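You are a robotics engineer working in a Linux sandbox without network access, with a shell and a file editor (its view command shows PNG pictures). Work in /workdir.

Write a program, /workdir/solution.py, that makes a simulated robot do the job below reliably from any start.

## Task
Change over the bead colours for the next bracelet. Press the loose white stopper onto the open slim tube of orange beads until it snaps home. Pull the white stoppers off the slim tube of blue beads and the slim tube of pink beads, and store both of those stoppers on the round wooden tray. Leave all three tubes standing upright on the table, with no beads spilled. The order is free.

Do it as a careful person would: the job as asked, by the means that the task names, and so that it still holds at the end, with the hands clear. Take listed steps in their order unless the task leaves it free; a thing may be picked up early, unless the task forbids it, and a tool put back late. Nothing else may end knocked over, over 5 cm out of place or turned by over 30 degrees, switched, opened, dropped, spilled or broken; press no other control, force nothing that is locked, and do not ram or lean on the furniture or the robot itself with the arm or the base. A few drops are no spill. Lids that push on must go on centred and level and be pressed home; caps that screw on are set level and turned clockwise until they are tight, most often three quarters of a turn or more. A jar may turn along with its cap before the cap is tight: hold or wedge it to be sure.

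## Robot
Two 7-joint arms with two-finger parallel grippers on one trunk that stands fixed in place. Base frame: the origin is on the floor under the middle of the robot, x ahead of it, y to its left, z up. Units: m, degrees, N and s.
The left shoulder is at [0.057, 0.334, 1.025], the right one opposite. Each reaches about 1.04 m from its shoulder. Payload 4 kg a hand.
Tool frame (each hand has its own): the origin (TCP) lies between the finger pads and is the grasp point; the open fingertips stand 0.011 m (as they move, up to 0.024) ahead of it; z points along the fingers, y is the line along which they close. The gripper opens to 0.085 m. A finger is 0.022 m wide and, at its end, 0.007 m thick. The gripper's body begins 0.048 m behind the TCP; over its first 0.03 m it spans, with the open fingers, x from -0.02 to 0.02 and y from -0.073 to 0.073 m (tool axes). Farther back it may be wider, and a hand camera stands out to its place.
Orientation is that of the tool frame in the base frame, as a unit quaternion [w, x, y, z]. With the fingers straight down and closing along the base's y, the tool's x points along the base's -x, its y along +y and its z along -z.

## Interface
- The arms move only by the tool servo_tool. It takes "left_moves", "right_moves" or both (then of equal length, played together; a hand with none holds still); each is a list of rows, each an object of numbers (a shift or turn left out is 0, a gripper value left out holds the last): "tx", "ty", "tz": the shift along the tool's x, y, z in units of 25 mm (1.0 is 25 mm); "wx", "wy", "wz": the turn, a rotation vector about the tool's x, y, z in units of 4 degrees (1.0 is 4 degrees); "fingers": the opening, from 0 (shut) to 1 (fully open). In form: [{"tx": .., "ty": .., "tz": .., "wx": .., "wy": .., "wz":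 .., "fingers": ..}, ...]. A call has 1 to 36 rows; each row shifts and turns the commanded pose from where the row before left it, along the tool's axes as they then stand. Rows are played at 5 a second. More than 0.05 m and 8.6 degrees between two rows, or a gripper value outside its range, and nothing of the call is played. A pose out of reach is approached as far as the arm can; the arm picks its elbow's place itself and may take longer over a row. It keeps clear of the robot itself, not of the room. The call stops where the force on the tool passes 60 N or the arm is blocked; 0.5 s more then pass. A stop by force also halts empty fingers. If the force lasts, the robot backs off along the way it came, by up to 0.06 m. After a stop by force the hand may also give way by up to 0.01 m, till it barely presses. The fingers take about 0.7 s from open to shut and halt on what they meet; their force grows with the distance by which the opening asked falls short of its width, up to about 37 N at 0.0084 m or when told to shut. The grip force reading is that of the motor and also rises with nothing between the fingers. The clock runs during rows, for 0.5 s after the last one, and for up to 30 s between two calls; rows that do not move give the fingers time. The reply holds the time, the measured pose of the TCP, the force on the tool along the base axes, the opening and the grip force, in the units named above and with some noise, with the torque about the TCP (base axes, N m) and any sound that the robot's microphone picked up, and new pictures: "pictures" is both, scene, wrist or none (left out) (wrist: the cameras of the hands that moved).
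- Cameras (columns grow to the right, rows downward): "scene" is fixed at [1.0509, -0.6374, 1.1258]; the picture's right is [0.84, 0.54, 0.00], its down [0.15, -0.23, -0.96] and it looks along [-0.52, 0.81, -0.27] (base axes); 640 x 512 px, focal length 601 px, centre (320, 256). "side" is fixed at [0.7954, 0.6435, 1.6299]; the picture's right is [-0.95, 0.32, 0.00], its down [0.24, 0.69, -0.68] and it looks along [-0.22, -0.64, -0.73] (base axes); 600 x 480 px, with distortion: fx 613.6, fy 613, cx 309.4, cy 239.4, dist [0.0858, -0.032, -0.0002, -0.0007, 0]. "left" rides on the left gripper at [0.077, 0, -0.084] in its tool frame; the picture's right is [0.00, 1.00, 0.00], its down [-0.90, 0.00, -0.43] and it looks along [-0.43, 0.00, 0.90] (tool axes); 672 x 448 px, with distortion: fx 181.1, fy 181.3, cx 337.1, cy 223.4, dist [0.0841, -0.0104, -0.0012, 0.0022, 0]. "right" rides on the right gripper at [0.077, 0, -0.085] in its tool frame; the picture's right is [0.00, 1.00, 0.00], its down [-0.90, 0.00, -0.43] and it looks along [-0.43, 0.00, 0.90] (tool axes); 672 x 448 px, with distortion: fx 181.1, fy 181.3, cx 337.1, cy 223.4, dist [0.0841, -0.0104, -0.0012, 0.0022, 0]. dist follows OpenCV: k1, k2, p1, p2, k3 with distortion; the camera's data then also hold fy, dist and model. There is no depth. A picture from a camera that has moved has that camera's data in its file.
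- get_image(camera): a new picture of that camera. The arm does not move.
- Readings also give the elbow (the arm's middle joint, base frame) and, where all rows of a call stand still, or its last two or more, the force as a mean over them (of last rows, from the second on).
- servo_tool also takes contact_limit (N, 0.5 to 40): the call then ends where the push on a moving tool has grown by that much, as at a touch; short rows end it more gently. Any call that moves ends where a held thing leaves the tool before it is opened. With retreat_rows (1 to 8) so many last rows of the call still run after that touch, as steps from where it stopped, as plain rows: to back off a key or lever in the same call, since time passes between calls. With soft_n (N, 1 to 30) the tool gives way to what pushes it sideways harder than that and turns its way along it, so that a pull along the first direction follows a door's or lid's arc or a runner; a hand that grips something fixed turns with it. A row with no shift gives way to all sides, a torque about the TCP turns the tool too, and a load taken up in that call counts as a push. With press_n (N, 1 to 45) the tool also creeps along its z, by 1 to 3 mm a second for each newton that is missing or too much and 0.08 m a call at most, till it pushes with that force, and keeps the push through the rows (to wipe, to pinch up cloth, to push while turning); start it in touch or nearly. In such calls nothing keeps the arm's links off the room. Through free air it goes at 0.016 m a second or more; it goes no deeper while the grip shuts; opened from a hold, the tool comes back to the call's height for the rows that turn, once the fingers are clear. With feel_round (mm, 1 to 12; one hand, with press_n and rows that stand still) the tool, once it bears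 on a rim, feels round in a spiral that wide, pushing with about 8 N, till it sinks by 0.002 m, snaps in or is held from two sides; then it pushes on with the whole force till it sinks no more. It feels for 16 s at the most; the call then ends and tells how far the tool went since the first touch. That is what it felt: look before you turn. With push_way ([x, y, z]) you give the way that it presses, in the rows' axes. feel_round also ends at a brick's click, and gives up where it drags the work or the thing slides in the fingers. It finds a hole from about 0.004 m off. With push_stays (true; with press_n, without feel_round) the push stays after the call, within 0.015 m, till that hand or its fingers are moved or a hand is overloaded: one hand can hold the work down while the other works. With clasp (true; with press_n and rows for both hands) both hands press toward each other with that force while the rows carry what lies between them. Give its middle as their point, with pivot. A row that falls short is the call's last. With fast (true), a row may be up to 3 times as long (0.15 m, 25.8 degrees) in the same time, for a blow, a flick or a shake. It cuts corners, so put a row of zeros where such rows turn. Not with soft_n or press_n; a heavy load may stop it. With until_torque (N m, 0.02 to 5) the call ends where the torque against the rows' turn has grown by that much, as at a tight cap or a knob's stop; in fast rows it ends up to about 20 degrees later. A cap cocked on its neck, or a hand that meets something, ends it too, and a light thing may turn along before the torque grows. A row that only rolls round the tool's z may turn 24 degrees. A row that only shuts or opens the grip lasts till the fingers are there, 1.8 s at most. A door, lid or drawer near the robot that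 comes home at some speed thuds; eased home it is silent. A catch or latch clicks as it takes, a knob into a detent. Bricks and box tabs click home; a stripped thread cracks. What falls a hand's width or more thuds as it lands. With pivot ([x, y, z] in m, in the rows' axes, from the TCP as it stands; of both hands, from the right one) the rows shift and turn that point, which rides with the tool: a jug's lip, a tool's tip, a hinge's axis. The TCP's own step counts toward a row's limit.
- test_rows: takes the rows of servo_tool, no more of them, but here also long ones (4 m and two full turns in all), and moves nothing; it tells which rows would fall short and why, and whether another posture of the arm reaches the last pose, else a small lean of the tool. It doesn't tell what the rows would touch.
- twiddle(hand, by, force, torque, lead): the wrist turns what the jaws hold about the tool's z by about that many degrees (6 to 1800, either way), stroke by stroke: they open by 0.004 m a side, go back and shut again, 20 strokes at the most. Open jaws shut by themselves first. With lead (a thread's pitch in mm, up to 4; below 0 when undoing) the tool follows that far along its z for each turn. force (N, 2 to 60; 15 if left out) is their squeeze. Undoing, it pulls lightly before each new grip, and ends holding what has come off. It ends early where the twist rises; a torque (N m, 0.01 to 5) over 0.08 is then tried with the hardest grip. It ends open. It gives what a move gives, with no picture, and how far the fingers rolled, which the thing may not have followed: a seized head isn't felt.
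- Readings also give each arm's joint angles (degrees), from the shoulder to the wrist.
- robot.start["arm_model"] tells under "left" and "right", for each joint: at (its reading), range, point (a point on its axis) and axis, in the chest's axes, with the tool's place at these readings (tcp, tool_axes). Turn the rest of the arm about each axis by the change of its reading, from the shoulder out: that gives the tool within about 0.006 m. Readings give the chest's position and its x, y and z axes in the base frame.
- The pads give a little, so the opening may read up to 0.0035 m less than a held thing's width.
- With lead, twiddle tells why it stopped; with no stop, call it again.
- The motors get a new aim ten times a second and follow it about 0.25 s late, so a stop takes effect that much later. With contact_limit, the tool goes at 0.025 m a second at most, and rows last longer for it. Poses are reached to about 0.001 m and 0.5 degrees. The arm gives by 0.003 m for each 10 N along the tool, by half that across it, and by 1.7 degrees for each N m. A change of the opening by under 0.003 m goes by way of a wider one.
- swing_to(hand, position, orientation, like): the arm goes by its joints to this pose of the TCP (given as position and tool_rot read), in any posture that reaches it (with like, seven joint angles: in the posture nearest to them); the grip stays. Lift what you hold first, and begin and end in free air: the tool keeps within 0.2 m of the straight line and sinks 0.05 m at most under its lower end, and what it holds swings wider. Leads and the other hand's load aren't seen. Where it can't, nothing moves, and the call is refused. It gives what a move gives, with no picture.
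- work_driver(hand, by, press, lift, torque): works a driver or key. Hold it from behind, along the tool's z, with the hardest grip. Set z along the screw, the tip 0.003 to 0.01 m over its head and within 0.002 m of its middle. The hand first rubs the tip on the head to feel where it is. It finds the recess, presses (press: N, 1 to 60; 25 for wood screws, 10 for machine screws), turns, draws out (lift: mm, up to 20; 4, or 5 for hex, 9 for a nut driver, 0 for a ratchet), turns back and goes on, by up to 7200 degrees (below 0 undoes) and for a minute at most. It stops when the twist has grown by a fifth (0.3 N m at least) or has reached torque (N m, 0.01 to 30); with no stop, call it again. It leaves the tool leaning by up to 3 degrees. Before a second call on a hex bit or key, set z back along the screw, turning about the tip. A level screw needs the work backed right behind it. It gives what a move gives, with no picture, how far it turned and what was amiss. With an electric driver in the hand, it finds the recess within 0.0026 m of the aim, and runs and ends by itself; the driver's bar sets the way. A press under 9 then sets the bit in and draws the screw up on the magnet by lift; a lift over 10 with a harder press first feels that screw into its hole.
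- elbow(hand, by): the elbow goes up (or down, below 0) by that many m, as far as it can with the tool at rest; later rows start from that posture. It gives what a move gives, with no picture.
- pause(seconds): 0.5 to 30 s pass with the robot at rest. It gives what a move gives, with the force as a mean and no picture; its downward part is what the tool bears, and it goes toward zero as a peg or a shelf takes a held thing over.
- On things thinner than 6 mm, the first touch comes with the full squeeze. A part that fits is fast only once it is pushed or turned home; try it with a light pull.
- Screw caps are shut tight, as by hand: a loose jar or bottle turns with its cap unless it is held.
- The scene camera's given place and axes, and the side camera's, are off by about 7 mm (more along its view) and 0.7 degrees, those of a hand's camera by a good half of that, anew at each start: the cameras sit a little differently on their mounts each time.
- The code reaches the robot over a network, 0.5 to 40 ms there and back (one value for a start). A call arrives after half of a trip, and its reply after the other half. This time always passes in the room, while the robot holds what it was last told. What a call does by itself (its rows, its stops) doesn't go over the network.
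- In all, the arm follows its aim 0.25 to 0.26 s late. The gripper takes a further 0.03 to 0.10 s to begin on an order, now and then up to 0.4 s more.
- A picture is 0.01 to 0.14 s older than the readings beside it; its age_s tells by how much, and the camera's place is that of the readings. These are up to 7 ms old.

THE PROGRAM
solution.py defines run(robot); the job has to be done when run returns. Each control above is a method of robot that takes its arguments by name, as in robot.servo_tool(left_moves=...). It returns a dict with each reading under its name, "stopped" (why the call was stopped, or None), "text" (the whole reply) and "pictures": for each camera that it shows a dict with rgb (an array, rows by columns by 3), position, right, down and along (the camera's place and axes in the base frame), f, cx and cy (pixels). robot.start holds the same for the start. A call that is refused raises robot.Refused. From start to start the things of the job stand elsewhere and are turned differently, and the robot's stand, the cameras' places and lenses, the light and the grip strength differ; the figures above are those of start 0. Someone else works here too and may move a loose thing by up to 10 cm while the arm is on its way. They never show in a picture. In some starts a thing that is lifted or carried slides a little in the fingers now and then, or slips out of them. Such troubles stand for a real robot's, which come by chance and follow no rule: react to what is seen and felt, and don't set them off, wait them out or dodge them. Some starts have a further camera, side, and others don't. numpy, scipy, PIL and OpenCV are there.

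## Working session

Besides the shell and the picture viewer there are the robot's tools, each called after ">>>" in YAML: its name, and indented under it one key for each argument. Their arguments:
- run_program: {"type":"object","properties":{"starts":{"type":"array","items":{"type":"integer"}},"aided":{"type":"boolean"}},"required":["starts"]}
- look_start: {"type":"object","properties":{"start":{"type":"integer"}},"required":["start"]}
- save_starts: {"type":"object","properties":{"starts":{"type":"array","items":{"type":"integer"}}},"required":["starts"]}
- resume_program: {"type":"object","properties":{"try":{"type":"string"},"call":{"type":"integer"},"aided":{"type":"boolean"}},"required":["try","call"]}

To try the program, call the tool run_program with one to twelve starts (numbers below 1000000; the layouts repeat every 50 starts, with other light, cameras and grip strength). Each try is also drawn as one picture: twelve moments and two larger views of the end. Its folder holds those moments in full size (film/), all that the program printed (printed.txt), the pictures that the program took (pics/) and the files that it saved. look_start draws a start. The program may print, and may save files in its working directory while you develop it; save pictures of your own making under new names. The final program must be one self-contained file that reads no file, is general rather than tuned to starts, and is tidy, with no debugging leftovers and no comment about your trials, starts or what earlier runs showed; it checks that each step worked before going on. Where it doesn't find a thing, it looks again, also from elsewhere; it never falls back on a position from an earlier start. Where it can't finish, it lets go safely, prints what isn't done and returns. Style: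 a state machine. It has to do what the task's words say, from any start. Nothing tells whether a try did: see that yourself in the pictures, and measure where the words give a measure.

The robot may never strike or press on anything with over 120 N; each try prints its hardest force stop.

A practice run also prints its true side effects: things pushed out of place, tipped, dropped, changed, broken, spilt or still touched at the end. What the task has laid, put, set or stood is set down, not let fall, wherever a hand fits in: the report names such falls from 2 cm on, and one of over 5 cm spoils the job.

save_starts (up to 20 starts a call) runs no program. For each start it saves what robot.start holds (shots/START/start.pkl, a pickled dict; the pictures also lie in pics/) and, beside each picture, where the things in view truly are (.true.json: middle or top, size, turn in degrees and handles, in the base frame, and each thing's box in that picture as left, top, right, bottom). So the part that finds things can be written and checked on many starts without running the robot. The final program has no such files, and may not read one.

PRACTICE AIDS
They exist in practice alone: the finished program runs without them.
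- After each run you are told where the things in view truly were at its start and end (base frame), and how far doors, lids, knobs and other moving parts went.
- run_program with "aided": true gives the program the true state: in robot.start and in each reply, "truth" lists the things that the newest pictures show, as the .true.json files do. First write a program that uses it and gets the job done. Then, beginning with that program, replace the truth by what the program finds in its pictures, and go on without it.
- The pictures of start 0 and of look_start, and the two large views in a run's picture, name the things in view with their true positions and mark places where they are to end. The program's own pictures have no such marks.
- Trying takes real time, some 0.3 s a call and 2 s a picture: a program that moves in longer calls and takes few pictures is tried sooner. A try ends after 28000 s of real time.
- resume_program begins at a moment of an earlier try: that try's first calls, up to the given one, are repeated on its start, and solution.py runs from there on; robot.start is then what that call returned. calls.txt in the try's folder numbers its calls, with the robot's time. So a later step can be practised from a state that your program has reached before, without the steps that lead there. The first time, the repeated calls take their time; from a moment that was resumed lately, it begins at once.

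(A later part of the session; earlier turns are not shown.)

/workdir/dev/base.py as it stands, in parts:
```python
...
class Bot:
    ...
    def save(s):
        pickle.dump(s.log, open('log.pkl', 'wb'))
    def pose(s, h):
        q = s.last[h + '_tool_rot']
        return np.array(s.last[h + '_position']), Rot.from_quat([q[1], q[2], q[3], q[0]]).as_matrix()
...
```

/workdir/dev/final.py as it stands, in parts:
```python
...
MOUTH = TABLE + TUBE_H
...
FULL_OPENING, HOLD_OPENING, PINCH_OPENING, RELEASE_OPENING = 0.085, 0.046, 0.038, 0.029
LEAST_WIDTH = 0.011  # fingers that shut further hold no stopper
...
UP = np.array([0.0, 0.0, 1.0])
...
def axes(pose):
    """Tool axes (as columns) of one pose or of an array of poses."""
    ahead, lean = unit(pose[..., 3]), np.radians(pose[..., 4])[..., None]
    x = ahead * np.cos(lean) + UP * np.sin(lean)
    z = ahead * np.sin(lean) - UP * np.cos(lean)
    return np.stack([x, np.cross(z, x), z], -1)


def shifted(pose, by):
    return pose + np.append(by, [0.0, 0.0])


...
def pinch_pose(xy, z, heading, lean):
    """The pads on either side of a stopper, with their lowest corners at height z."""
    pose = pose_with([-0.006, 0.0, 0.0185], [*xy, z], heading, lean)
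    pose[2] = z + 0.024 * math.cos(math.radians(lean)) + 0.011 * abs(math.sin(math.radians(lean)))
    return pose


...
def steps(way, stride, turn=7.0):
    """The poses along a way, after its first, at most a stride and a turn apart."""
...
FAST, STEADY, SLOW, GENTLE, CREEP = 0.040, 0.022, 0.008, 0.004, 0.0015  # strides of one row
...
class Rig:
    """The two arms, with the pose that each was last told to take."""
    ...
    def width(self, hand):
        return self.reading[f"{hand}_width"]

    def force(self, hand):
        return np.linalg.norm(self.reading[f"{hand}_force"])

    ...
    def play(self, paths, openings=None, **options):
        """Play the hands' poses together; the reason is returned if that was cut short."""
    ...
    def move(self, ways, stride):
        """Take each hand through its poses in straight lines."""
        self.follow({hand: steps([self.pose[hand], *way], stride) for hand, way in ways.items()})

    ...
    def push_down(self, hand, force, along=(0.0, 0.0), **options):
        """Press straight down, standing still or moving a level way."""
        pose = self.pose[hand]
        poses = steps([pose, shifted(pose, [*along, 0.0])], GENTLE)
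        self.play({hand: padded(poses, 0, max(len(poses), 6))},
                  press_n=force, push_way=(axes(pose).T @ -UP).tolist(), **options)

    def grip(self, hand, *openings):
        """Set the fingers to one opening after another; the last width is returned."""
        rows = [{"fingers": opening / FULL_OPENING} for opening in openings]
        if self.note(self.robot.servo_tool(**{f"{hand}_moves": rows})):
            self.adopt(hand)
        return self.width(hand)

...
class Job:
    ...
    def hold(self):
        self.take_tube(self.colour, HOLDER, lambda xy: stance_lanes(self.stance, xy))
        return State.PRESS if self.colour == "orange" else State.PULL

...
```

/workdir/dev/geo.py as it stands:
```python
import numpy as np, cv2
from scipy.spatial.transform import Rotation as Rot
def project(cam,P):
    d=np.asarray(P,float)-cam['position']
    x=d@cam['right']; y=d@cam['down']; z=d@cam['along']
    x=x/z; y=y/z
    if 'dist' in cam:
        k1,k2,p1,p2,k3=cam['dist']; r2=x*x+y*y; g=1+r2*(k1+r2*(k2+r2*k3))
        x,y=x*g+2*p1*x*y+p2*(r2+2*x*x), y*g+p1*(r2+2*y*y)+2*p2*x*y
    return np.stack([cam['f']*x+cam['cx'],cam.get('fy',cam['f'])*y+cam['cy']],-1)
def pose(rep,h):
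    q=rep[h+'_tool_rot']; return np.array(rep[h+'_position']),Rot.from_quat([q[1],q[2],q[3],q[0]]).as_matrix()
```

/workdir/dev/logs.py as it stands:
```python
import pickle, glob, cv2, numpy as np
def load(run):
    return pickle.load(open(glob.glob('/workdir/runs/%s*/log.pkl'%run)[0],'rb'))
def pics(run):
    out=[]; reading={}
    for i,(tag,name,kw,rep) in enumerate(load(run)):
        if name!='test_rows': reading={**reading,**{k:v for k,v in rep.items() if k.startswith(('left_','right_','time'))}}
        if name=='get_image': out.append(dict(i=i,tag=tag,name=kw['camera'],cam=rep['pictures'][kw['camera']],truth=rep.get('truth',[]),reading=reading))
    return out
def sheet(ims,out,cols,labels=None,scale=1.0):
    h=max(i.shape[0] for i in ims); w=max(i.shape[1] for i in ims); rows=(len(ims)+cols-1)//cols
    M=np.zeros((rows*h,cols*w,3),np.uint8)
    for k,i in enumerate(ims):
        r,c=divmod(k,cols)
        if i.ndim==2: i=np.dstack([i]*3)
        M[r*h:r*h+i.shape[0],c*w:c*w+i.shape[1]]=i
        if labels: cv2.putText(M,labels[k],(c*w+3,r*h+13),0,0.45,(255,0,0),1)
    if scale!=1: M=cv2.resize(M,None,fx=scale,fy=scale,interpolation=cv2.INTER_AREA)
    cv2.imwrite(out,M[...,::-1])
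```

View /workdir/dev/m1.png

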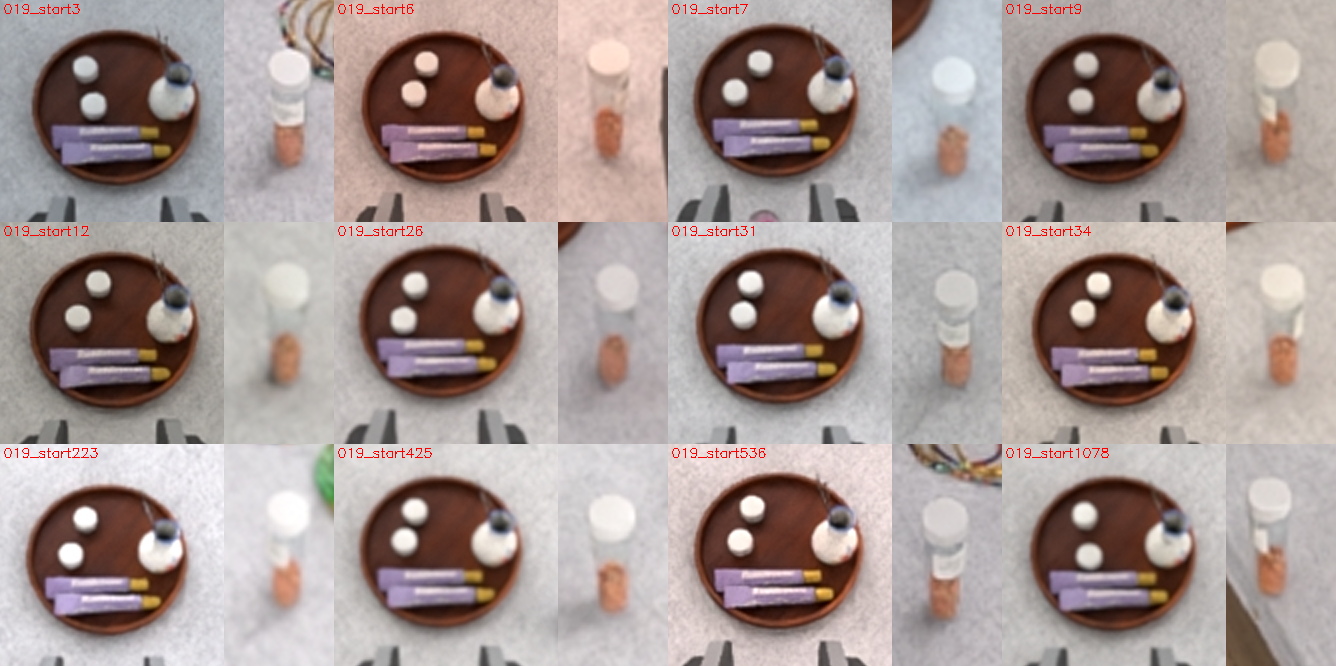

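```bash
cd /workdir/dev; export OMP_NUM_THREADS=1; cat show.py; python - <<'E'
import pickle,numpy as np
np.set_printoptions(precision=4,suppress=True,linewidth=200)
L=pickle.load(open('/workdir/runs/019_start7/log.pkl','rb'))
for i in range(166,194):
    tag,name,kw,rep=L[i]
    if name in('servo_tool','swing_to'):
        ex=[l[:60] for l in rep['text'].split('\n') if not l.startswith(('left','right','time_s','chest'))]
        print(i,tag,rep['time_s'],[k+str(len(v)) if 'moves' in k else k for k,v in kw.items()],'L',rep.get('left_position'),rep.get('left_force'),rep.get('left_width'),'R',rep.get('right_position'),rep.get('right_force'),rep.get('right_width'),ex)
    else: print(i,tag,name,kw if name=='get_image' else '')
E
ls ../runs/019_start7/film ../runs/019_start7/pics | tr '\n' ' '
```

```text
import sys
from logs import *
from geo import *
np.set_printoptions(precision=4,suppress=True,linewidth=200)
run=sys.argv[1]; a=int(sys.argv[2]); b=int(sys.argv[3]); hands=sys.argv[4:] or ['left']
for i,(tag,name,kw,rep) in enumerate(load(run)):
    if a<=i<=b and name not in('get_image','test_rows'):
        for h in hands:
            rows=kw.get(h+'_moves',[]); tot=np.array([[r.get(k,0) for k in ('tx','ty','tz')] for r in rows]).sum(0)*25 if rows else None
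            p,R=pose(rep,h); hd=np.degrees(np.arctan2(R[0,1],-R[1,1])); ln=np.degrees(np.arctan2(R[2,0],-R[2,2]))
            print(i,tag,rep['time_s'],h[0],len(rows),None if tot is None else tot.round(1),p,round(hd,1),round(ln,1),'F',rep[h+'_force'],'w',rep[h+'_width'],rep[h+'_joint angles'],(rep['stopped'] or '')[:40])
166 pink scout test_rows 
167 pink scout 217.3 ['left_moves2', 'right_moves2'] L [0.6975, 0.185, 0.9398] [0.0, -0.7, 0.9] 0.0293 R [0.4594, -0.4507, 0.9901] [-0.4, -1.0, -0.1] 0.0464 []
168 pink scout get_image {'camera': 'left'}
169 pink hold test_rows 
170 pink hold 222.8 ['left_moves16', 'right_moves16'] L [0.6205, 0.2312, 0.9408] [0.2, -0.8, 0.1] 0.0293 R [0.5769, 0.1321, 0.9429] [0.2, -0.9, 0.2] 0.0464 []
171 pink hold get_image {'camera': 'left'}
172 pink hold get_image {'camera': 'right'}
173 pink hold 225.1 ['left_moves8', 'right_moves8'] L [0.6234, 0.2305, 0.8814] [-0.3, 0.2, 0.3] 0.0293 R [0.6015, 0.1766, 0.8154] [0.2, 0.3, -0.7] 0.0464 []
174 pink hold get_image {'camera': 'right'}
175 pink hold 226.7 ['left_moves1', 'right_moves1'] L [0.6223, 0.2299, 0.8809] [-0.1, -0.3, 0.9] 0.0293 R [0.6001, 0.1766, 0.8144] [0.1, -0.5, -0.5] 0.0464 []
176 pink hold 228.4 ['right_moves6'] L [0.6223, 0.2299, 0.8809] [-0.4, 0.2, -0.6] 0.0293 R [0.6185, 0.2091, 0.8009] [0.8, 0.2, 0.3] 0.0464 []
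177 pink hold 230.1 ['right_moves3'] L [0.6223, 0.2298, 0.8809] [-0.8, -0.4, 0.8] 0.0293 R [0.6186, 0.2092, 0.801] [0.0, 0.4, 1.2] 0.019 []
178 pink pull 231.1 ['left_moves1'] L [0.6223, 0.2298, 0.8809] [-0.3, -0.7, 0.6] 0.0384 R [0.6186, 0.2092, 0.801] [-0.4, -0.2, -0.7] 0.019 []
179 pink pull 233.0 ['left_moves7', 'contact_limit'] L [0.6196, 0.2305, 0.8555] [0.2, 0.2, 0.9] 0.0384 R [0.6185, 0.2092, 0.801] [0.0, 0.0, 1.0] 0.019 []
180 pink pull 234.5 ['left_moves3'] L [0.6191, 0.2301, 0.8556] [-1.3, 0.0, 0.3] 0.0202 R [0.6189, 0.2092, 0.8011] [1.2, 0.6, 0.5] 0.019 []
181 pink pull 236.4 ['left_moves7'] L [0.621, 0.2302, 0.8806] [0.4, 1.1, -2.3] 0.0202 R [0.6197, 0.2083, 0.8024] [0.9, -1.4, 2.3] 0.019 ['heard: pop']
182 pink withdraw 238.2 ['right_moves3'] L [0.621, 0.2301, 0.8811] [-0.5, 0.5, 0.0] 0.0202 R [0.6186, 0.2083, 0.8011] [0.9, 0.2, -0.6] 0.0464 []
183 pink withdraw 239.9 ['right_moves6'] L [0.621, 0.2301, 0.8811] [-0.3, 0.0, 0.0] 0.0202 R [0.5997, 0.1758, 0.8139] [0.2, 0.2, -0.5] 0.0464 []
184 pink withdraw 241.8 ['left_moves7', 'right_moves7'] L [0.6201, 0.2296, 0.9381] [-0.2, 0.0, -0.6] 0.0202 R [0.5765, 0.1325, 0.941] [0.4, 0.4, -0.2] 0.0464 []
185 pink store test_rows 
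186 pink store 246.3 ['left_moves16', 'right_moves16'] L [0.7855, 0.139, 0.9401] [-0.3, -0.3, -0.4] 0.0201 R [0.4606, -0.4504, 0.9889] [0.1, -0.3, -0.7] 0.0464 []
187 pink store get_image {'camera': 'left'}
188 pink store get_image {'camera': 'right'}
189 pink survey test_rows 
190 pink survey 250.6 ['left_moves14', 'right_moves14'] L [0.5367, 0.2399, 0.9714] [-0.1, 0.0, 0.4] 0.0201 R [0.4681, -0.2417, 0.971] [-0.4, -0.3, 0.0] 0.0464 []
191 pink survey get_image {'camera': 'left'}
192 pink survey get_image {'camera': 'right'}
193 pink scout test_rows 
../runs/019_start7/film: 00_0s.png 01_20s.png 02_44s.png 03_64s.png 04_88s.png 05_106s.png 06_136s.png 07_162s.png 08_205s.png 09_242s.png 10_320s.png 11_371s.png  ../runs/019_start7/pics: 000_left.json 000_left.png 000_right.json 000_right.png 000_scene.json 000_scene.png 000_side.json 000_side.png 007_left.json 007_left.png 008_right.json 008_right.png 011_left.json 011_left.png 012_right.json 012_right.png 017_left.json 017_left.png 018_right.json 018_right.png 022_left.json 022_left.png 032_left.json 032_left.png 033_right.json 033_right.png 036_right.json 036_right.png 052_left.json 052_left.png 053_right.json 053_right.png 056_left.json 056_left.png 057_right.json 057_right.png 062_left.json 062_left.png 063_right.json 063_right.png 066_right.json 066_right.png 082_left.json 082_left.png 083_right.json 083_right.png 086_left.json 086_left.png 087_right.json 087_right.png 092_left.json 092_left.png 093_right.json 093_right.png 096_right.json 096_right.png 114_left.json 114_left.png 115_right.json 115_right.png 119_left.json 119_left.png 120_right.json 120_right.png 123_left.json 123_left.png 134_left.json 134_left.png 135_right.json 135_right.png 137_right.json 137_right.png 155_left.json 155_left.png 160_left.json 160_left.png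 161_right.json 161_right.png 164_right.json 164_right.png 179_left.json 179_left.png 180_right.json 180_right.png 182_left.json 182_left.png 194_left.json 194_left.png 197_left.json 197_left.png 200_left.json 200_left.png 201_right.json 201_right.png 203_right.json 203_right.png 218_left.json 218_left.png 219_right.json 219_right.png 222_left.json 222_left.png 223_right.json 223_right.png 227_left.json 227_left.png 231_left.json 231_left.png 232_right.json 232_right.png 243_left.json 243_left.png 244_right.json 244_right.png 248_left.json 248_left.png 252_left.json 252_left.png 253_right.json 253_right.png 255_left.json 255_left.png 268_left.json 268_left.png 269_right.json 269_right.png 272_left.json 272_left.png 276_left.json 276_left.png 277_right.json 277_right.png 279_left.json 279_left.png 289_left.json 289_left.png 290_right.json 290_right.png 292_left.json 292_left.png 301_left.json 301_left.png 305_left.json 305_left.png 306_right.json 306_right.png 310_right.json 310_right.png 
```

```bash
cd /workdir/dev; export OMP_NUM_THREADS=1; python - <<'E'
from PIL import Image
import pickle
d='/workdir/runs/019_start7/'
L=pickle.load(open(d+'log.pkl','rb'))
ims=[Image.open(d+'film/09_242s.png').convert('RGB')]
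for i in (174,187,191):
    tag,name,kw,rep=L[i]; ims.append(Image.fromarray(rep['pictures'][kw['camera']]['rgb']))
W=Image.new('RGB',(1344,896))
for k,im in enumerate(ims): W.paste(im.resize((672,448)),((k%2)*672,(k//2)*448))
W.save('m2.png')
E
```

```text
(no output)
```

View /workdir/dev/m2.png

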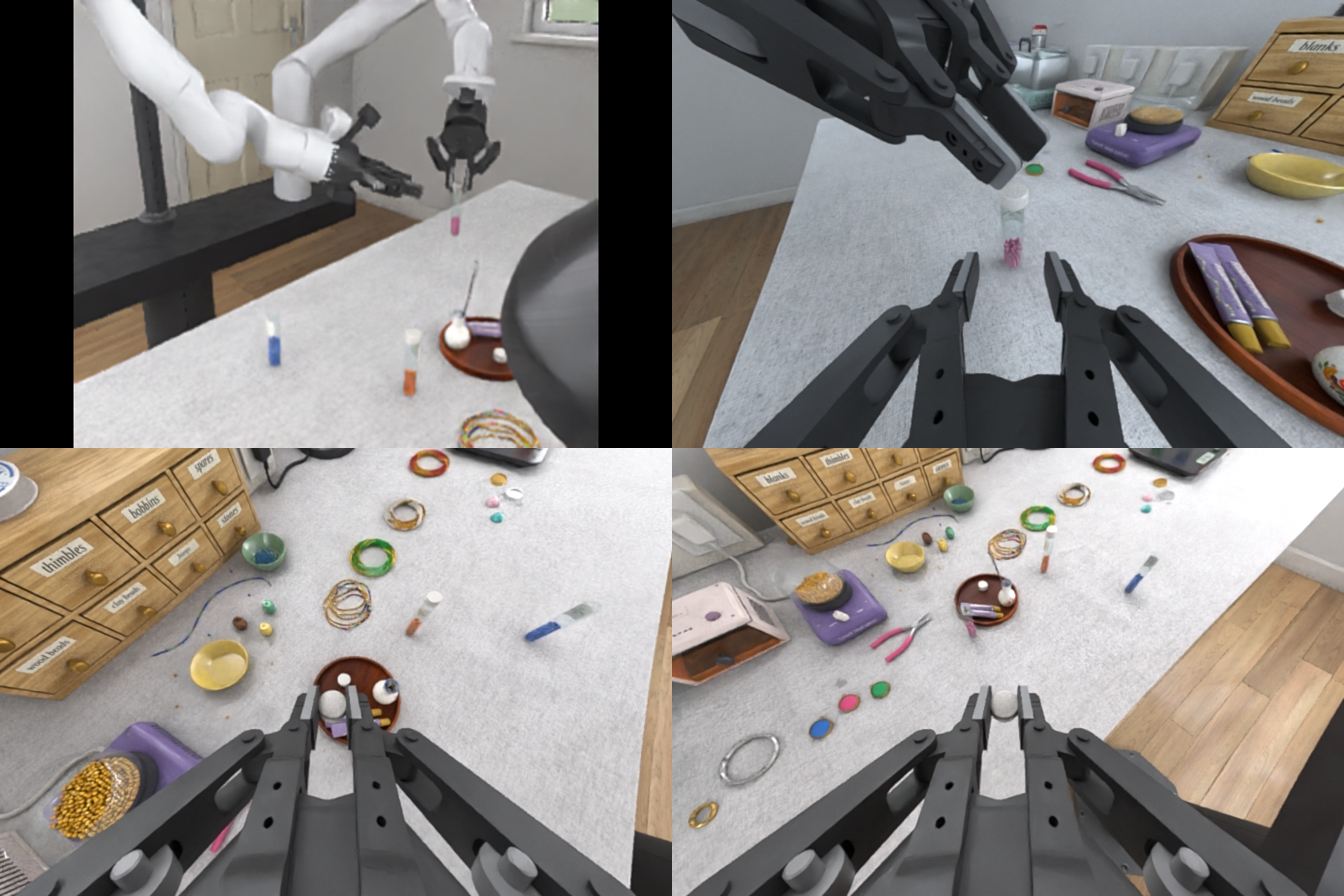

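```bash
cd /workdir/dev; export OMP_NUM_THREADS=1; python - <<'E'
import pickle,glob,numpy as np
np.set_printoptions(precision=4,suppress=True,linewidth=200)
L=pickle.load(open('/workdir/runs/019_start7/log.pkl','rb'))
for i in (141,142,143,144,145,177,178,179,180,181,182,183,184,186):
    tag,name,kw,rep=L[i]
    if name=='servo_tool': print(i,tag,rep['time_s'],'L',rep['left_position'][2],rep['left_force'],rep['left_width'],rep['left_gripper_force'],'R',rep['right_position'][2],rep['right_force'],rep['right_width'],rep['right_gripper_force'],rep['right_wrist_torque'])
print()
for d in sorted(glob.glob('/workdir/runs/01[69]_*/log.pkl')):
    L=pickle.load(open(d,'rb')); out=[]
    for i,(tag,name,kw,rep) in enumerate(L):
        if tag.endswith('pull') and name=='servo_tool' and len(kw.get('left_moves',[]))>=5 and 'contact_limit' not in kw and 'fingers' not in kw['left_moves'][0]:
            p=L[i-1][3]
            out.append('Rw %.1f>%.1f gf %.0f Lw %.1f>%.1f Fz %.1f/%.1f dzR %.1f %s'%(p['right_width']*1e3,rep['right_width']*1e3,rep['right_gripper_force'],p['left_width']*1e3,rep['left_width']*1e3,rep['left_force'][2],rep['right_force'][2],(rep['right_position'][2]-p['right_position'][2])*1e3,'pop' if 'pop' in rep['text'] else '---'))
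    print(d.split('/')[-2],' | '.join(out))
E
```

```text
141 blue hold 181.6 L 0.8819 [0.1, 0.2, 0.2] 0.0385 0.0 R 0.7994 [0.2, -0.2, 0.0] 0.0464 0.0 [-0.02, 0.0, 0.0]
142 blue hold 183.3 L 0.8819 [-0.5, 0.4, 0.3] 0.0385 0.0 R 0.7985 [0.7, -0.2, -0.1] 0.0177 44.4 [-0.01, 0.0, 0.01]
143 blue pull 185.3 L 0.8584 [-0.2, 0.0, -0.5] 0.0385 0.1 R 0.7985 [-0.1, 0.2, 0.3] 0.0177 43.9 [0.01, 0.0, 0.0]
144 blue pull 186.8 L 0.8583 [-0.9, -1.3, 0.0] 0.0205 43.9 R 0.7985 [1.8, 1.0, -0.6] 0.0177 43.5 [0.02, 0.03, -0.04]
145 blue pull 188.7 L 0.8823 [-0.6, 0.2, 0.3] 0.0205 43.1 R 0.7989 [-0.5, -0.2, -0.6] 0.0177 43.3 [-0.01, -0.02, 0.01]
177 pink hold 230.1 L 0.8809 [-0.8, -0.4, 0.8] 0.0293 0.1 R 0.801 [0.0, 0.4, 1.2] 0.019 43.8 [0.04, -0.02, -0.01]
178 pink pull 231.1 L 0.8809 [-0.3, -0.7, 0.6] 0.0384 0.0 R 0.801 [-0.4, -0.2, -0.7] 0.019 43.7 [-0.02, -0.02, -0.01]
179 pink pull 233.0 L 0.8555 [0.2, 0.2, 0.9] 0.0384 0.0 R 0.801 [0.0, 0.0, 1.0] 0.019 44.4 [-0.02, 0.01, -0.01]
180 pink pull 234.5 L 0.8556 [-1.3, 0.0, 0.3] 0.0202 43.7 R 0.8011 [1.2, 0.6, 0.5] 0.019 43.5 [0.0, 0.03, 0.01]
181 pink pull 236.4 L 0.8806 [0.4, 1.1, -2.3] 0.0202 43.8 R 0.8024 [0.9, -1.4, 2.3] 0.019 44.3 [0.04, -0.01, -0.03]
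182 pink withdraw 238.2 L 0.8811 [-0.5, 0.5, 0.0] 0.0202 43.6 R 0.8011 [0.9, 0.2, -0.6] 0.0464 0.1 [0.0, -0.02, -0.04]
183 pink withdraw 239.9 L 0.8811 [-0.3, 0.0, 0.0] 0.0202 44.0 R 0.8139 [0.2, 0.2, -0.5] 0.0464 0.0 [0.0, 0.04, 0.02]
184 pink withdraw 241.8 L 0.9381 [-0.2, 0.0, -0.6] 0.0202 43.7 R 0.941 [0.4, 0.4, -0.2] 0.0464 0.1 [0.04, 0.02, -0.01]
186 pink store 246.3 L 0.9401 [-0.3, -0.3, -0.4] 0.0201 43.9 R 0.9889 [0.1, -0.3, -0.7] 0.0464 0.0 [-0.01, -0.01, -0.01]

016_start1078 Rw 18.4>18.4 gf 35 Lw 19.8>19.8 Fz -0.6/0.3 dzR 0.1 pop | Rw 18.4>18.0 gf 35 Lw 20.2>20.2 Fz 1.2/-0.3 dzR 0.0 pop
016_start132 Rw 18.7>18.7 gf 21 Lw 20.2>20.2 Fz 0.1/-0.6 dzR -0.3 pop | Rw 18.8>18.8 gf 21 Lw 19.7>19.7 Fz 0.0/0.6 dzR -0.1 pop
016_start233 Rw 18.4>18.4 gf 26 Lw 20.5>20.5 Fz 0.6/-0.4 dzR 0.1 pop | Rw 17.5>17.5 gf 25 Lw 20.0>20.0 Fz 0.3/0.7 dzR 0.0 pop
016_start334 Rw 17.6>17.6 gf 37 Lw 20.3>20.3 Fz -0.5/0.2 dzR 0.1 pop | Rw 18.2>18.2 gf 37 Lw 20.5>20.5 Fz 0.7/0.6 dzR 0.2 pop
016_start435 Rw 18.6>18.6 gf 27 Lw 20.2>20.2 Fz 0.2/0.7 dzR -0.1 pop | Rw 17.8>17.8 gf 28 Lw 20.4>20.4 Fz -0.4/0.4 dzR 0.0 pop
016_start536 Rw 18.0>18.0 gf 41 Lw 20.2>20.2 Fz 0.0/0.9 dzR -0.2 pop
016_start637 Rw 18.5>18.5 gf 30 Lw 20.3>20.3 Fz -1.0/0.4 dzR 0.0 pop | Rw 17.5>17.5 gf 29 Lw 20.3>20.3 Fz -0.1/-0.1 dzR -0.3 pop
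016_start738 Rw 18.9>18.9 gf 35 Lw 20.1>20.1 Fz 0.3/0.0 dzR 0.2 pop | Rw 17.7>17.7 gf 35 Lw 19.9>19.9 Fz 0.4/-0.3 dzR 0.0 pop
016_start872 Rw 18.1>18.1 gf 35 Lw 19.8>19.8 Fz 0.7/1.4 dzR 0.0 pop | Rw 17.7>17.7 gf 35 Lw 19.9>19.9 Fz 0.8/-0.3 dzR -0.2 pop
016_start975 Rw 17.4>17.4 gf 44 Lw 20.5>20.5 Fz 0.7/0.9 dzR 0.0 pop | Rw 17.3>17.3 gf 44 Lw 19.9>19.9 Fz -0.2/1.0 dzR 0.0 pop
019_start1078 Rw 18.6>18.7 gf 35 Lw 20.4>20.4 Fz -2.1/1.4 dzR 0.8 pop | Rw 17.9>17.9 gf 35 Lw 20.0>20.0 Fz -0.5/1.2 dzR 0.0 pop
019_start12 Rw 19.0>19.0 gf 28 Lw 20.5>20.5 Fz -0.6/-0.7 dzR 0.3 pop | Rw 18.7>18.7 gf 28 Lw 20.5>20.5 Fz -0.2/0.3 dzR -0.3 pop
019_start223 Rw 17.4>17.4 gf 30 Lw 20.0>20.0 Fz 0.4/0.6 dzR -0.2 pop | Rw 18.2>18.2 gf 30 Lw 20.2>20.2 Fz -15.9/16.1 dzR 12.2 pop
019_start26 Rw 17.8>17.8 gf 34 Lw 20.1>20.1 Fz 0.5/0.7 dzR 0.0 pop | Rw 18.0>18.0 gf 34 Lw 20.1>20.1 Fz -0.1/1.5 dzR 0.1 pop
019_start3 Rw 18.5>18.5 gf 31 Lw 19.8>19.8 Fz 0.2/-0.3 dzR 0.0 pop | Rw 17.1>17.1 gf 30 Lw 20.0>20.0 Fz -0.8/0.0 dzR -0.1 pop
019_start31 Rw 19.2>19.2 gf 40 Lw 20.4>20.4 Fz 0.8/-0.1 dzR 0.0 pop | Rw 18.1>18.1 gf 40 Lw 20.1>20.1 Fz -0.6/0.5 dzR 0.1 ---
019_start34 Rw 18.9>18.9 gf 21 Lw 20.6>20.6 Fz -0.8/0.2 dzR 0.6 pop | Rw 18.0>18.0 gf 21 Lw 20.0>20.0 Fz 0.1/0.6 dzR 0.1 pop
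019_start425 Rw 17.8>17.8 gf 22 Lw 20.5>20.5 Fz 0.3/-0.9 dzR -0.3 pop | Rw 17.7>17.7 gf 22 Lw 20.0>20.0 Fz -0.6/-0.4 dzR 0.1 pop
019_start536 Rw 18.3>17.6 gf 40 Lw 20.3>20.3 Fz -0.2/0.6 dzR -0.6 pop | Rw 17.9>17.9 gf 40 Lw 20.8>20.8 Fz 0.4/-0.7 dzR 0.0 pop
019_start6 Rw 17.7>17.7 gf 43 Lw 20.5>20.5 Fz 0.0/0.5 dzR -0.1 pop | Rw 18.4>18.4 gf 43 Lw 20.2>20.2 Fz 0.6/1.0 dzR -0.1 pop
019_start7 Rw 17.7>17.7 gf 43 Lw 20.5>20.5 Fz 0.3/-0.6 dzR 0.4 pop | Rw 19.0>19.0 gf 44 Lw 20.2>20.2 Fz -2.3/2.3 dzR 1.3 pop
019_start9 Rw 17.7>17.7 gf 37 Lw 20.2>20.2 Fz -0.1/0.6 dzR 0.4 pop | Rw 18.5>18.5 gf 37 Lw 20.0>20.0 Fz 0.6/0.7 dzR -0.1 pop
```

```bash
cd /workdir/dev; export OMP_NUM_THREADS=1; cat t_carry.py; python t_carry.py 0 2>&1 | tail -50; grep -n "MOUTH" old/v016/*.py | head -20; python - <<'E'
import pickle,glob,numpy as np
L=pickle.load(open('/workdir/runs/019_start223/log.pkl','rb'))
for i,(tag,name,kw,rep) in enumerate(L):
    if name=='servo_tool' and tag.startswith('pink') and tag.split()[1] in('pull','withdraw'): print(i,tag,rep['time_s'],'L',rep['left_position'],rep['left_force'],rep['left_width'],'R',rep['right_position'],rep['right_force'],rep['right_width'],[l for l in rep['text'].split('\n') if l.startswith('heard')])
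E
```

```text
from logs import *
import sys
tot=lost=slid=0
for d in sorted(glob.glob('/workdir/runs/*/log.pkl')):
    n=d.split('/')[-2]
    if int(n[:3])<int(sys.argv[1]): continue
    L=pickle.load(open(d,'rb')); cur=None; out=[]
    for i,(tag,name,kw,rep) in enumerate(L):
        if name!='servo_tool': continue
        w=rep['left_width']
        if cur is None:
            if 0.017<w<0.022 and ('pick' in tag or 'pull' in tag or 'turn' in tag): cur=dict(tag=tag,t0=rep['time_s'],w=[w],i=i)
        else:
            if 0.011<w<0.022: cur['w'].append(w)
            else:
                if 'hook' not in tag and rep['time_s']-cur['t0']>7 or w<0.011 and 'hook' not in tag:
                    ws=[cur['w'][0]]+[b for a,b in zip(cur['w'],cur['w'][1:]) if abs(a-b)>0.00011]
                    tot+=1; lost+=w<0.011; slid+=len(ws)>1
                    if w<0.011 or len(ws)>1: out.append('%d %s %.0fs %s %s'%(cur['i'],cur['tag'],rep['time_s']-cur['t0'],[round(x*1e3,1) for x in ws],'LOST' if w<0.011 else ''))
                cur=None
    if out: print(n,' | '.join(out))
print(tot,lost,slid)
Traceback (most recent call last):
  File "/workdir/dev/t_carry.py", line 8, in <module>
    for i,(tag,name,kw,rep) in enumerate(L):
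          ^^^^^^^^^^^^^^^^^
ValueError: not enough values to unpack (expected 4, got 2)
old/v016/m1_job.py:310:        mouth = np.append(self.scene.tubes["orange"], MOUTH)
old/v016/m1_job.py:340:        self.pinch(UPPER, there, np.append(xy, MOUTH + HEAD_H / 2), level=True)
old/v016/m1_job.py:486:        return MOUTH + rest_height(0) - self.head_place()[2]
old/v016/p1_geometry.py:31:MOUTH = TABLE + TUBE_H
old/v016/p2_plan.py:95:    return {UPPER: pinch_lane(xy, MOUTH, *stance.pinch), HOLDER: hold_lane(xy, *stance.hold)}
old/v016/p2_plan.py:112:    pinch_rooms = scene.margins(UPPER, [pinch_lane(xy, MOUTH, *pinch) for pinch in pinches], PINCH_OPENING, balls)
old/v016/v4_tray.py:71:    places = at_height(grid_round(xy, 0.005, 0.0025), MOUTH + 0.007)
85 pink pull 121.4 L [0.6545, 0.0364, 0.8813] [-0.1, -0.2, -0.9] 0.0385 R [0.6504, 0.0198, 0.7994] [-0.4, -0.4, 0.7] 0.0182 []
86 pink pull 123.4 L [0.654, 0.0362, 0.856] [-0.5, -0.2, -0.1] 0.0385 R [0.6504, 0.0198, 0.7994] [0.5, 0.1, -0.3] 0.0182 []
87 pink pull 124.9 L [0.6527, 0.0348, 0.8564] [-3.2, 0.0, 1.0] 0.0202 R [0.6516, 0.02, 0.7995] [2.4, 0.4, 0.4] 0.0182 []
88 pink pull 126.8 L [0.6541, 0.0355, 0.8748] [-2.3, -0.4, -15.9] 0.0202 R [0.6537, 0.0212, 0.8117] [0.6, 0.5, 16.1] 0.0182 ['heard: pop']
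89 pink withdraw 129.3 L [0.6546, 0.036, 0.8812] [0.8, 0.1, -0.5] 0.0202 R [0.6538, 0.021, 0.8113] [0.5, 0.5, -0.1] 0.0463 []
90 pink withdraw 131.0 L [0.6545, 0.036, 0.8812] [0.5, 0.1, 0.1] 0.0202 R [0.6323, -0.0136, 0.8133] [0.1, 0.7, 1.0] 0.0463 []
91 pink withdraw 132.9 L [0.6543, 0.036, 0.9389] [0.6, 0.7, 0.1] 0.0202 R [0.6071, -0.0571, 0.9391] [0.5, -0.5, -0.1] 0.0463 []
```

```bash
cd /workdir/dev; export OMP_NUM_THREADS=1; python t_carry.py 8 2>&1 | tail -50; sed -n 335,360p old/v016/m1_job.py
```

```text
009_start1 49 blue pull 27s [20.6, 19.0, 18.6]  | 84 pink pull 27s [20.1, 19.7] 
009_start7 56 blue pull 16s [19.7, 19.0] LOST
010_start11 44 orange pick 21s [20.0, 19.8]  | 107 pink pull 23s [20.1, 19.1] 
010_start6 48 orange pick 4s [19.4] LOST | 71 orange pick 3s [19.3] LOST
010_start8 19 orange pick 14s [19.6, 19.2] LOST
010_start9 20 orange pick 4s [19.5, 18.4] LOST | 76 blue pull 25s [20.5, 19.9]  | 111 pink pull 25s [20.1, 19.6, 18.3] 
011_start15 19 orange pick 26s [19.8, 18.8]  | 121 pink pull 25s [20.2, 19.1] 
011_start16 85 pink pull 28s [19.9, 19.7] 
011_start20 54 blue pull 23s [19.9, 18.7] 
011_start6 101 blue pull 27s [20.5, 19.7] 
011_start8 49 blue pull 25s [20.4, 19.9] 
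012_start223 68 orange turn 10s [20.4, 20.0]  | 88 orange pick 7s [19.4] LOST
012_start425 233 blue pull 16s [19.7, 19.2] LOST
012_start628 343 blue pick 3s [20.2] LOST | 432 pink pick 16s [20.4, 20.1] 
016_start1078 19 orange pick 4s [19.6, 18.5] LOST | 76 blue pull 16s [19.8] LOST | 109 pink pull 10s [20.2] LOST | 135 pink pick 15s [20.1, 19.7] 
016_start132 96 pink pull 25s [19.7, 19.5] 
016_start334 49 blue pull 30s [20.3, 19.3]  | 86 pink pull 24s [20.5, 20.0] 
016_start536 49 blue pull 19s [20.2, 20.0] LOST
017_start50 109 pink pull 25s [20.0, 19.4, 18.7] 
017_start52 19 orange pick 31s [19.9, 19.5]  | 94 pink pull 22s [20.4, 20.0] 
017_start7 84 blue pull 24s [19.9, 19.2] 
018_start536 957 blue pick 20s [20.7, 20.2] 
019_start1078 87 pink pull 20s [20.0, 18.7] 
019_start536 19 orange pick 6s [20.3] LOST | 42 orange pick 4s [20.3] LOST | 98 blue pull 21s [20.3, 20.0, 20.5] 
019_start6 83 blue pull 22s [20.5, 19.8] 
019_start7 21 orange pick 22s [20.5, 18.8] LOST | 106 orange pick 22s [20.3, 19.8]  | 144 blue pull 22s [20.5, 19.8] 
019_start9 20 orange pick 3s [20.3] LOST
210 16 35
        return State.WITHDRAW

    def pull(self):
        rig, xy, way = self.rig, self.scene.tubes[self.colour], self.lanes[UPPER][0]
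        there = shifted(way[2], -0.0015 * UP)
        self.pinch(UPPER, there, np.append(xy, MOUTH + HEAD_H / 2), level=True)
        rig.sounds = ""
        rig.play({UPPER: steps([there, way[1]], GENTLE)})
        if "pop" in rig.sounds:
            self.where[self.colour] = Where.HAND
            return State.WITHDRAW
        if rig.width(UPPER) > LEAST_WIDTH:
            rig.feel_toward(UPPER, there, GENTLE, 15.0)
        self.release(PINCH_OPENING)
        rig.move({UPPER: way[1:2]}, SLOW)
        if not shows_stopper(self.eyes.view(HOLDER), xy):
            self.where[self.colour] = Where.TABLE
        return State.WITHDRAW

    def withdraw(self):
        rig = self.rig
        self.notice_loss()
        for hand in sorted(self.lanes, key=HANDS.index):
            way, opening = self.lanes[hand]
            if rig.width(hand) < opening - 0.004 and not (self.grip and self.grip.hand == hand):
                rig.grip(hand, 0.024, (0.024 + opening) / 2, opening)
```

```bash
cd /workdir; ls runs | head -30; grep -l "pop" runs/00[1-6]*/printed.txt | head; sed -n 1,60p dev/e3.py; cat dev/h_exp.py
```

```text
003_start0
004_start0
005_start0
006_start0
007_start1
007_start2
007_start3
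007_start4
007_start5
007_start7
007_start8
007_start9
008_start10
008_start13
008_start14
008_start15
008_start16
008_start17
008_start19
008_start21
009_start0
009_start1
009_start2
009_start7
010_start11
010_start12
010_start19
010_start26
010_start3
010_start31
runs/004_start0/printed.txt
runs/005_start0/printed.txt
runs/006_start0/printed.txt
def truth(b, near):
    print('      truth', [(t['name'][-4:], t['centre'], t['tilt']) for t in b.last.get('truth', []) if t['name'] in ('seed bead tube', 'bead tube stopper') and np.linalg.norm(np.array(t['centre'][:2]) - near[:2]) < 0.05])
def goto(b, h, p, R):
    for i in range(4):
        b.move(h, p, R, step=0.01, tag='goto')
        if np.linalg.norm((b.pose(h)[0] - p)[:2]) < 0.0003: break
def run(robot):
    b = Bot(robot)
    try:
        T = np.array([0.548, -0.088, 0.76]); Rt = frame(-60, 40)
        C = np.array([0.5445, -0.0816, 0.8649])
        down = [float(v) for v in Rt.T @ -UP]
        for off in ([0, 0], [0.0007, 0], [0, -0.001], [-0.0013, 0]):
            print('=== plain', off)
            goto(b, 'left', C + [off[0], off[1], 0.0075], Rt)
            for i in range(7):
                b.play('left', b.rows('left', [(b.pose('left')[0] - [0, 0, 0.003], None)]) + [{}, {}], 'push')
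                if 'heard' in b.last['text']: break
            truth(b, T)
            b.move('left', b.pose('left')[0] + [0, 0, 0.022], None, step=0.004, tag='up')
        for off in ([0.002, 0], [-0.002, 0.002], [0, 0]):
            print('=== feel', off)
            goto(b, 'left', C + [off[0], off[1], 0.0075], Rt)
            b.play('left', [{}] * 3, 'feel', press_n=20, feel_round=4, push_way=down); b.show('holder', ['right'])
            truth(b, T)
            b.move('left', b.pose('left')[0] + [0, 0, 0.022], None, step=0.004, tag='up')
    finally:
        b.save()

def HOOK(job, robot):
    """development only: let chosen stoppers fall on purpose, upright"""
    plans = {(0.714, 0.086): dict(blue=('table', .92)),                       # layout 0
             (0.644, -0.359): dict(blue=('tray', .92)),                       # 2
             (0.761, -0.07): dict(orange=('table', .92)),                     # 4
             (0.776, -0.24): dict(blue=('table', .92), pink=('table', .92)),  # 8
             (0.857, -0.21): dict(orange=('table', .92), blue=('table', .92)),# 10
             (0.579, -0.189): dict(blue=('table', .823)),                     # 12
             (0.665, -0.158): dict(pink=('tray', .92)),                       # 13
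             (0.8, -0.049): dict(pink=('table', .92))}                        # 16
    left = {}
    def wrap(name):
        f = getattr(job, name)
        def g():
            if 'set' not in left:
                key = min(plans, key=lambda k: np.linalg.norm(job.scene.tubes['orange'] - k))
                left.update(plans[key] if np.linalg.norm(job.scene.tubes['orange'] - key) < .01 else {}, set=1); print('plan', left)
            if job.grip and job.grip.hand == UPPER and job.colour in left:
                where, z = left.pop(job.colour); rig = job.rig; robot.tag = 'hook'
                if where == 'tray':
                    job.count_on_tray(); way = best_tray_lane(job.scene, True)
                else:
                    way = best_resting_lane(job.scene, UPPER, job.grip.lean)
                rig.go_over({UPPER: way}); pose = way[2].copy(); pose[2] = z
                rig.move({UPPER: [pose]}, STEADY)
                rig.grip(UPPER, .04, .04); rig.grip(UPPER, 0.0); robot.say('HOOK drop', where, z); rig.move({UPPER: way[:1]}, STEADY); robot.tag = ''
                raise Setback('test drop')
            return f()
        setattr(job, name, g)
    wrap('hold'); wrap('store')
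```

```bash
cd /workdir; for f in $(grep -l "pop" runs/00[1-4]*/printed.txt | head -2); do echo $f; grep -n -B12 -A3 "pop" $f | cut -c1-200 | head -60; done
```

```text
runs/004_start0/printed.txt
29-    right [0.5455, -0.0978, 0.8018] [-0.328, 0.669, 0.512, 0.427] F [-1.3, -0.7, 0.2] T [0.04, -0.02, -0.04] w 0.0189 g 36.7 [-42.1, 81.1, -58.6, 109.9, -39.7, 11.0, 136.0] [0.3619, -0.6135, 1.0957
30-    text: ["left joints allow a turn about the tool's z of: [220.0, -280.0]"]
31-## pull t 18.6 stopped None
32-    left [0.5448, -0.0823, 0.8668] [0.169, 0.815, -0.47, 0.294] F [-0.9, 0.8, -3.0] T [0.06, 0.03, 0.02] w 0.0201 g 37.1 [19.7, 40.4, -18.4, 103.3, -70.7, 7.1, 98.2] [0.3214, 0.2441, 1.3441]
33-    text: ["left joints allow a turn about the tool's z of: [220.0, -280.0]"]
34-## both t 18.6 stopped None
35-    right [0.5461, -0.098, 0.8032] [-0.328, 0.669, 0.511, 0.428] F [-0.4, -0.6, 3.2] T [0.07, 0.02, -0.01] w 0.0189 g 37.1 [-42.1, 81.0, -58.6, 109.9, -39.7, 11.1, 135.9] [0.3597, -0.6138, 1.0928]
36-    text: ["left joints allow a turn about the tool's z of: [220.0, -280.0]"]
37-      truth seed bead tube [0.549, -0.088, 0.802] tilt 0 yaw -64.0
38-      truth bead tube stopper [0.549, -0.088, 0.844] tilt 0 yaw -64.0
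39-## pull t 19.9 stopped None
40-    left [0.545, -0.0822, 0.8699] [0.17, 0.814, -0.47, 0.295] F [0.1, 0.0, -0.6] T [-0.04, 0.0, -0.03] w 0.0201 g 36.9 [20.2, 39.9, -17.6, 103.3, -70.4, 7.8, 97.6] [0.3143, 0.2422, 1.3489]
41:    text: ["left joints allow a turn about the tool's z of: [220.0, -280.0]", 'heard: pop']
42-## both t 19.9 stopped None
43-    right [0.5458, -0.0978, 0.8017] [-0.328, 0.67, 0.512, 0.427] F [-0.7, -0.2, -0.2] T [-0.01, -0.02, -0.02] w 0.0189 g 37.2 [-42.0, 81.1, -58.5, 109.9, -39.7, 11.0, 135.9] [0.3631, -0.6146, 1.094
44:    text: ["left joints allow a turn about the tool's z of: [220.0, -280.0]", 'heard: pop']
45-      truth seed bead tube [0.548, -0.088, 0.8] tilt 0 yaw -64.0
46-      truth bead tube stopper [0.549, -0.089, 0.847] tilt 0 yaw -64.0
47-## pull t 21.2 stopped None
```

```bash
cd /workdir; grep -n -E " (22[6-9]|23[0-7])\.[0-9] ?s" runs/019_start7/calls.txt | cut -c1-160; head -3 runs/019_start7/calls.txt | cut -c1-200; grep -n -E " (11[7-9]|12[0-7])\.[0-9] ?s" runs/019_start223/calls.txt | cut -c1-160; grep "hold -> PULL" runs/019_start34/notes.txt runs/019_start223/notes.txt runs/019_start7/notes.txt
```

```text
175:175 226.7 s servo_tool
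176:176 228.4 s servo_tool
177:177 230.1 s servo_tool
178:178 231.1 s servo_tool
179:179 233.0 s servo_tool
180:180 234.5 s servo_tool
181:181 236.4 s servo_tool
1 6.9 s swing_to
2 13.9 s swing_to
3 14.0 s test_rows
82:82 117.3 s servo_tool
83:83 119.0 s servo_tool
84:84 120.5 s servo_tool
85:85 121.4 s servo_tool
86:86 123.4 s servo_tool
87:87 124.9 s servo_tool
88:88 126.8 s servo_tool
runs/019_start34/notes.txt:54 77.4 hold -> PULL [0.4684 0.1059] w 0.0189 (cpu 0.3)
runs/019_start34/notes.txt:88 121.6 hold -> PULL [0.4941 0.0083] w 0.018 (cpu 0.3)
runs/019_start223/notes.txt:52 76.6 hold -> PULL [0.634  0.1898] w 0.0174 (cpu 0.2)
runs/019_start223/notes.txt:85 120.5 hold -> PULL [0.6564 0.0302] w 0.0182 (cpu 0.3)
runs/019_start7/notes.txt:143 183.3 hold -> PULL [ 0.5897 -0.1625] w 0.0177 (cpu 0.3)
runs/019_start7/notes.txt:178 230.1 hold -> PULL [0.6247 0.2199] w 0.019 (cpu 0.2)
```

```bash
cd /workdir/dev; cat > x_pull.py <<'E'

# ---- experiment: pulls with different squeezes (development only)
np.set_printoptions(precision=4, suppress=True, linewidth=200)
def run(robot):
    rig = Rig(robot)
    near = rig.pose[UPPER].copy(); hold = rig.pose[HOLDER].copy()
    near[3:] = np.round(near[3:] / 5) * 5
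    base = near.copy(); base[2] = pinch_pose((0, 0), MOUTH, 0, near[4])[2]
    across = axes(near)[:, 1]
    def line(tag):
        r = rig.reading
        print('  %-6s Lz %.1f Fz %5.1f w %.1f g %4.1f | Rz %.1f Fz %5.1f w %.1f g %.0f' % (tag, (r['left_position'][2] - base[2]) * 1e3, r['left_force'][2], r['left_width'] * 1e3, r['left_gripper_force'],
              (r['right_position'][2] - hold[2]) * 1e3, r['right_force'][2], r['right_width'] * 1e3, r['right_gripper_force']), rig.sounds[6:])
        rig.sounds = ''
    for ask, off in TRIALS:
        print('ask', ask, 'off', off)
        rig.grip(UPPER, PINCH_OPENING)
        there = shifted(base, -0.007 * UP + off * across)
        rig.move({UPPER: [shifted(there, 0.012 * UP)]}, SLOW)
        rig.move({UPPER: [there]}, GENTLE)
        rig.grip(UPPER, 0.028, 0.023, ask); line('grip')
        popped = False
        for up in (3, 6, 9, 12, 16, 25):
            poses = steps([rig.pose[UPPER], shifted(there, up * 1e-3 * UP)], GENTLE)
            rig.play({UPPER: poses}); popped |= 'pop' in rig.sounds; line('up%d' % up)
            if rig.force(UPPER) > 11: break
        if rig.width(UPPER) < LEAST_WIDTH or rig.width(UPPER) < ask + 0.0008: 
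            print('  slid off'); 
            if popped: return
            continue
        if rig.force(UPPER) > 11:
            rig.move({UPPER: [there]}, GENTLE); line('back')
            rig.push_down(UPPER, 12); line('push'); continue
        rig.grip(UPPER, 0.0); line('full')
        rig.move({UPPER: [shifted(there, 0.016 * UP - off * across)]}, GENTLE)
        rig.push_down(UPPER, 15, feel_round=4); line('press')
    rig.grip(UPPER, PINCH_OPENING); rig.move({UPPER: [near]}, SLOW)
TRIALS = [(0.0165, 0), (0.0165, 0.0012), (0.0165, -0.0012), (0.015, 0), (0.015, 0.0012), (0.015, -0.0012), (0.018, 0), (0.0, 0), (0.0, 0.0012)]
E
cat final.py x_pull.py > ../solution.py
```

```text
(no output)
```

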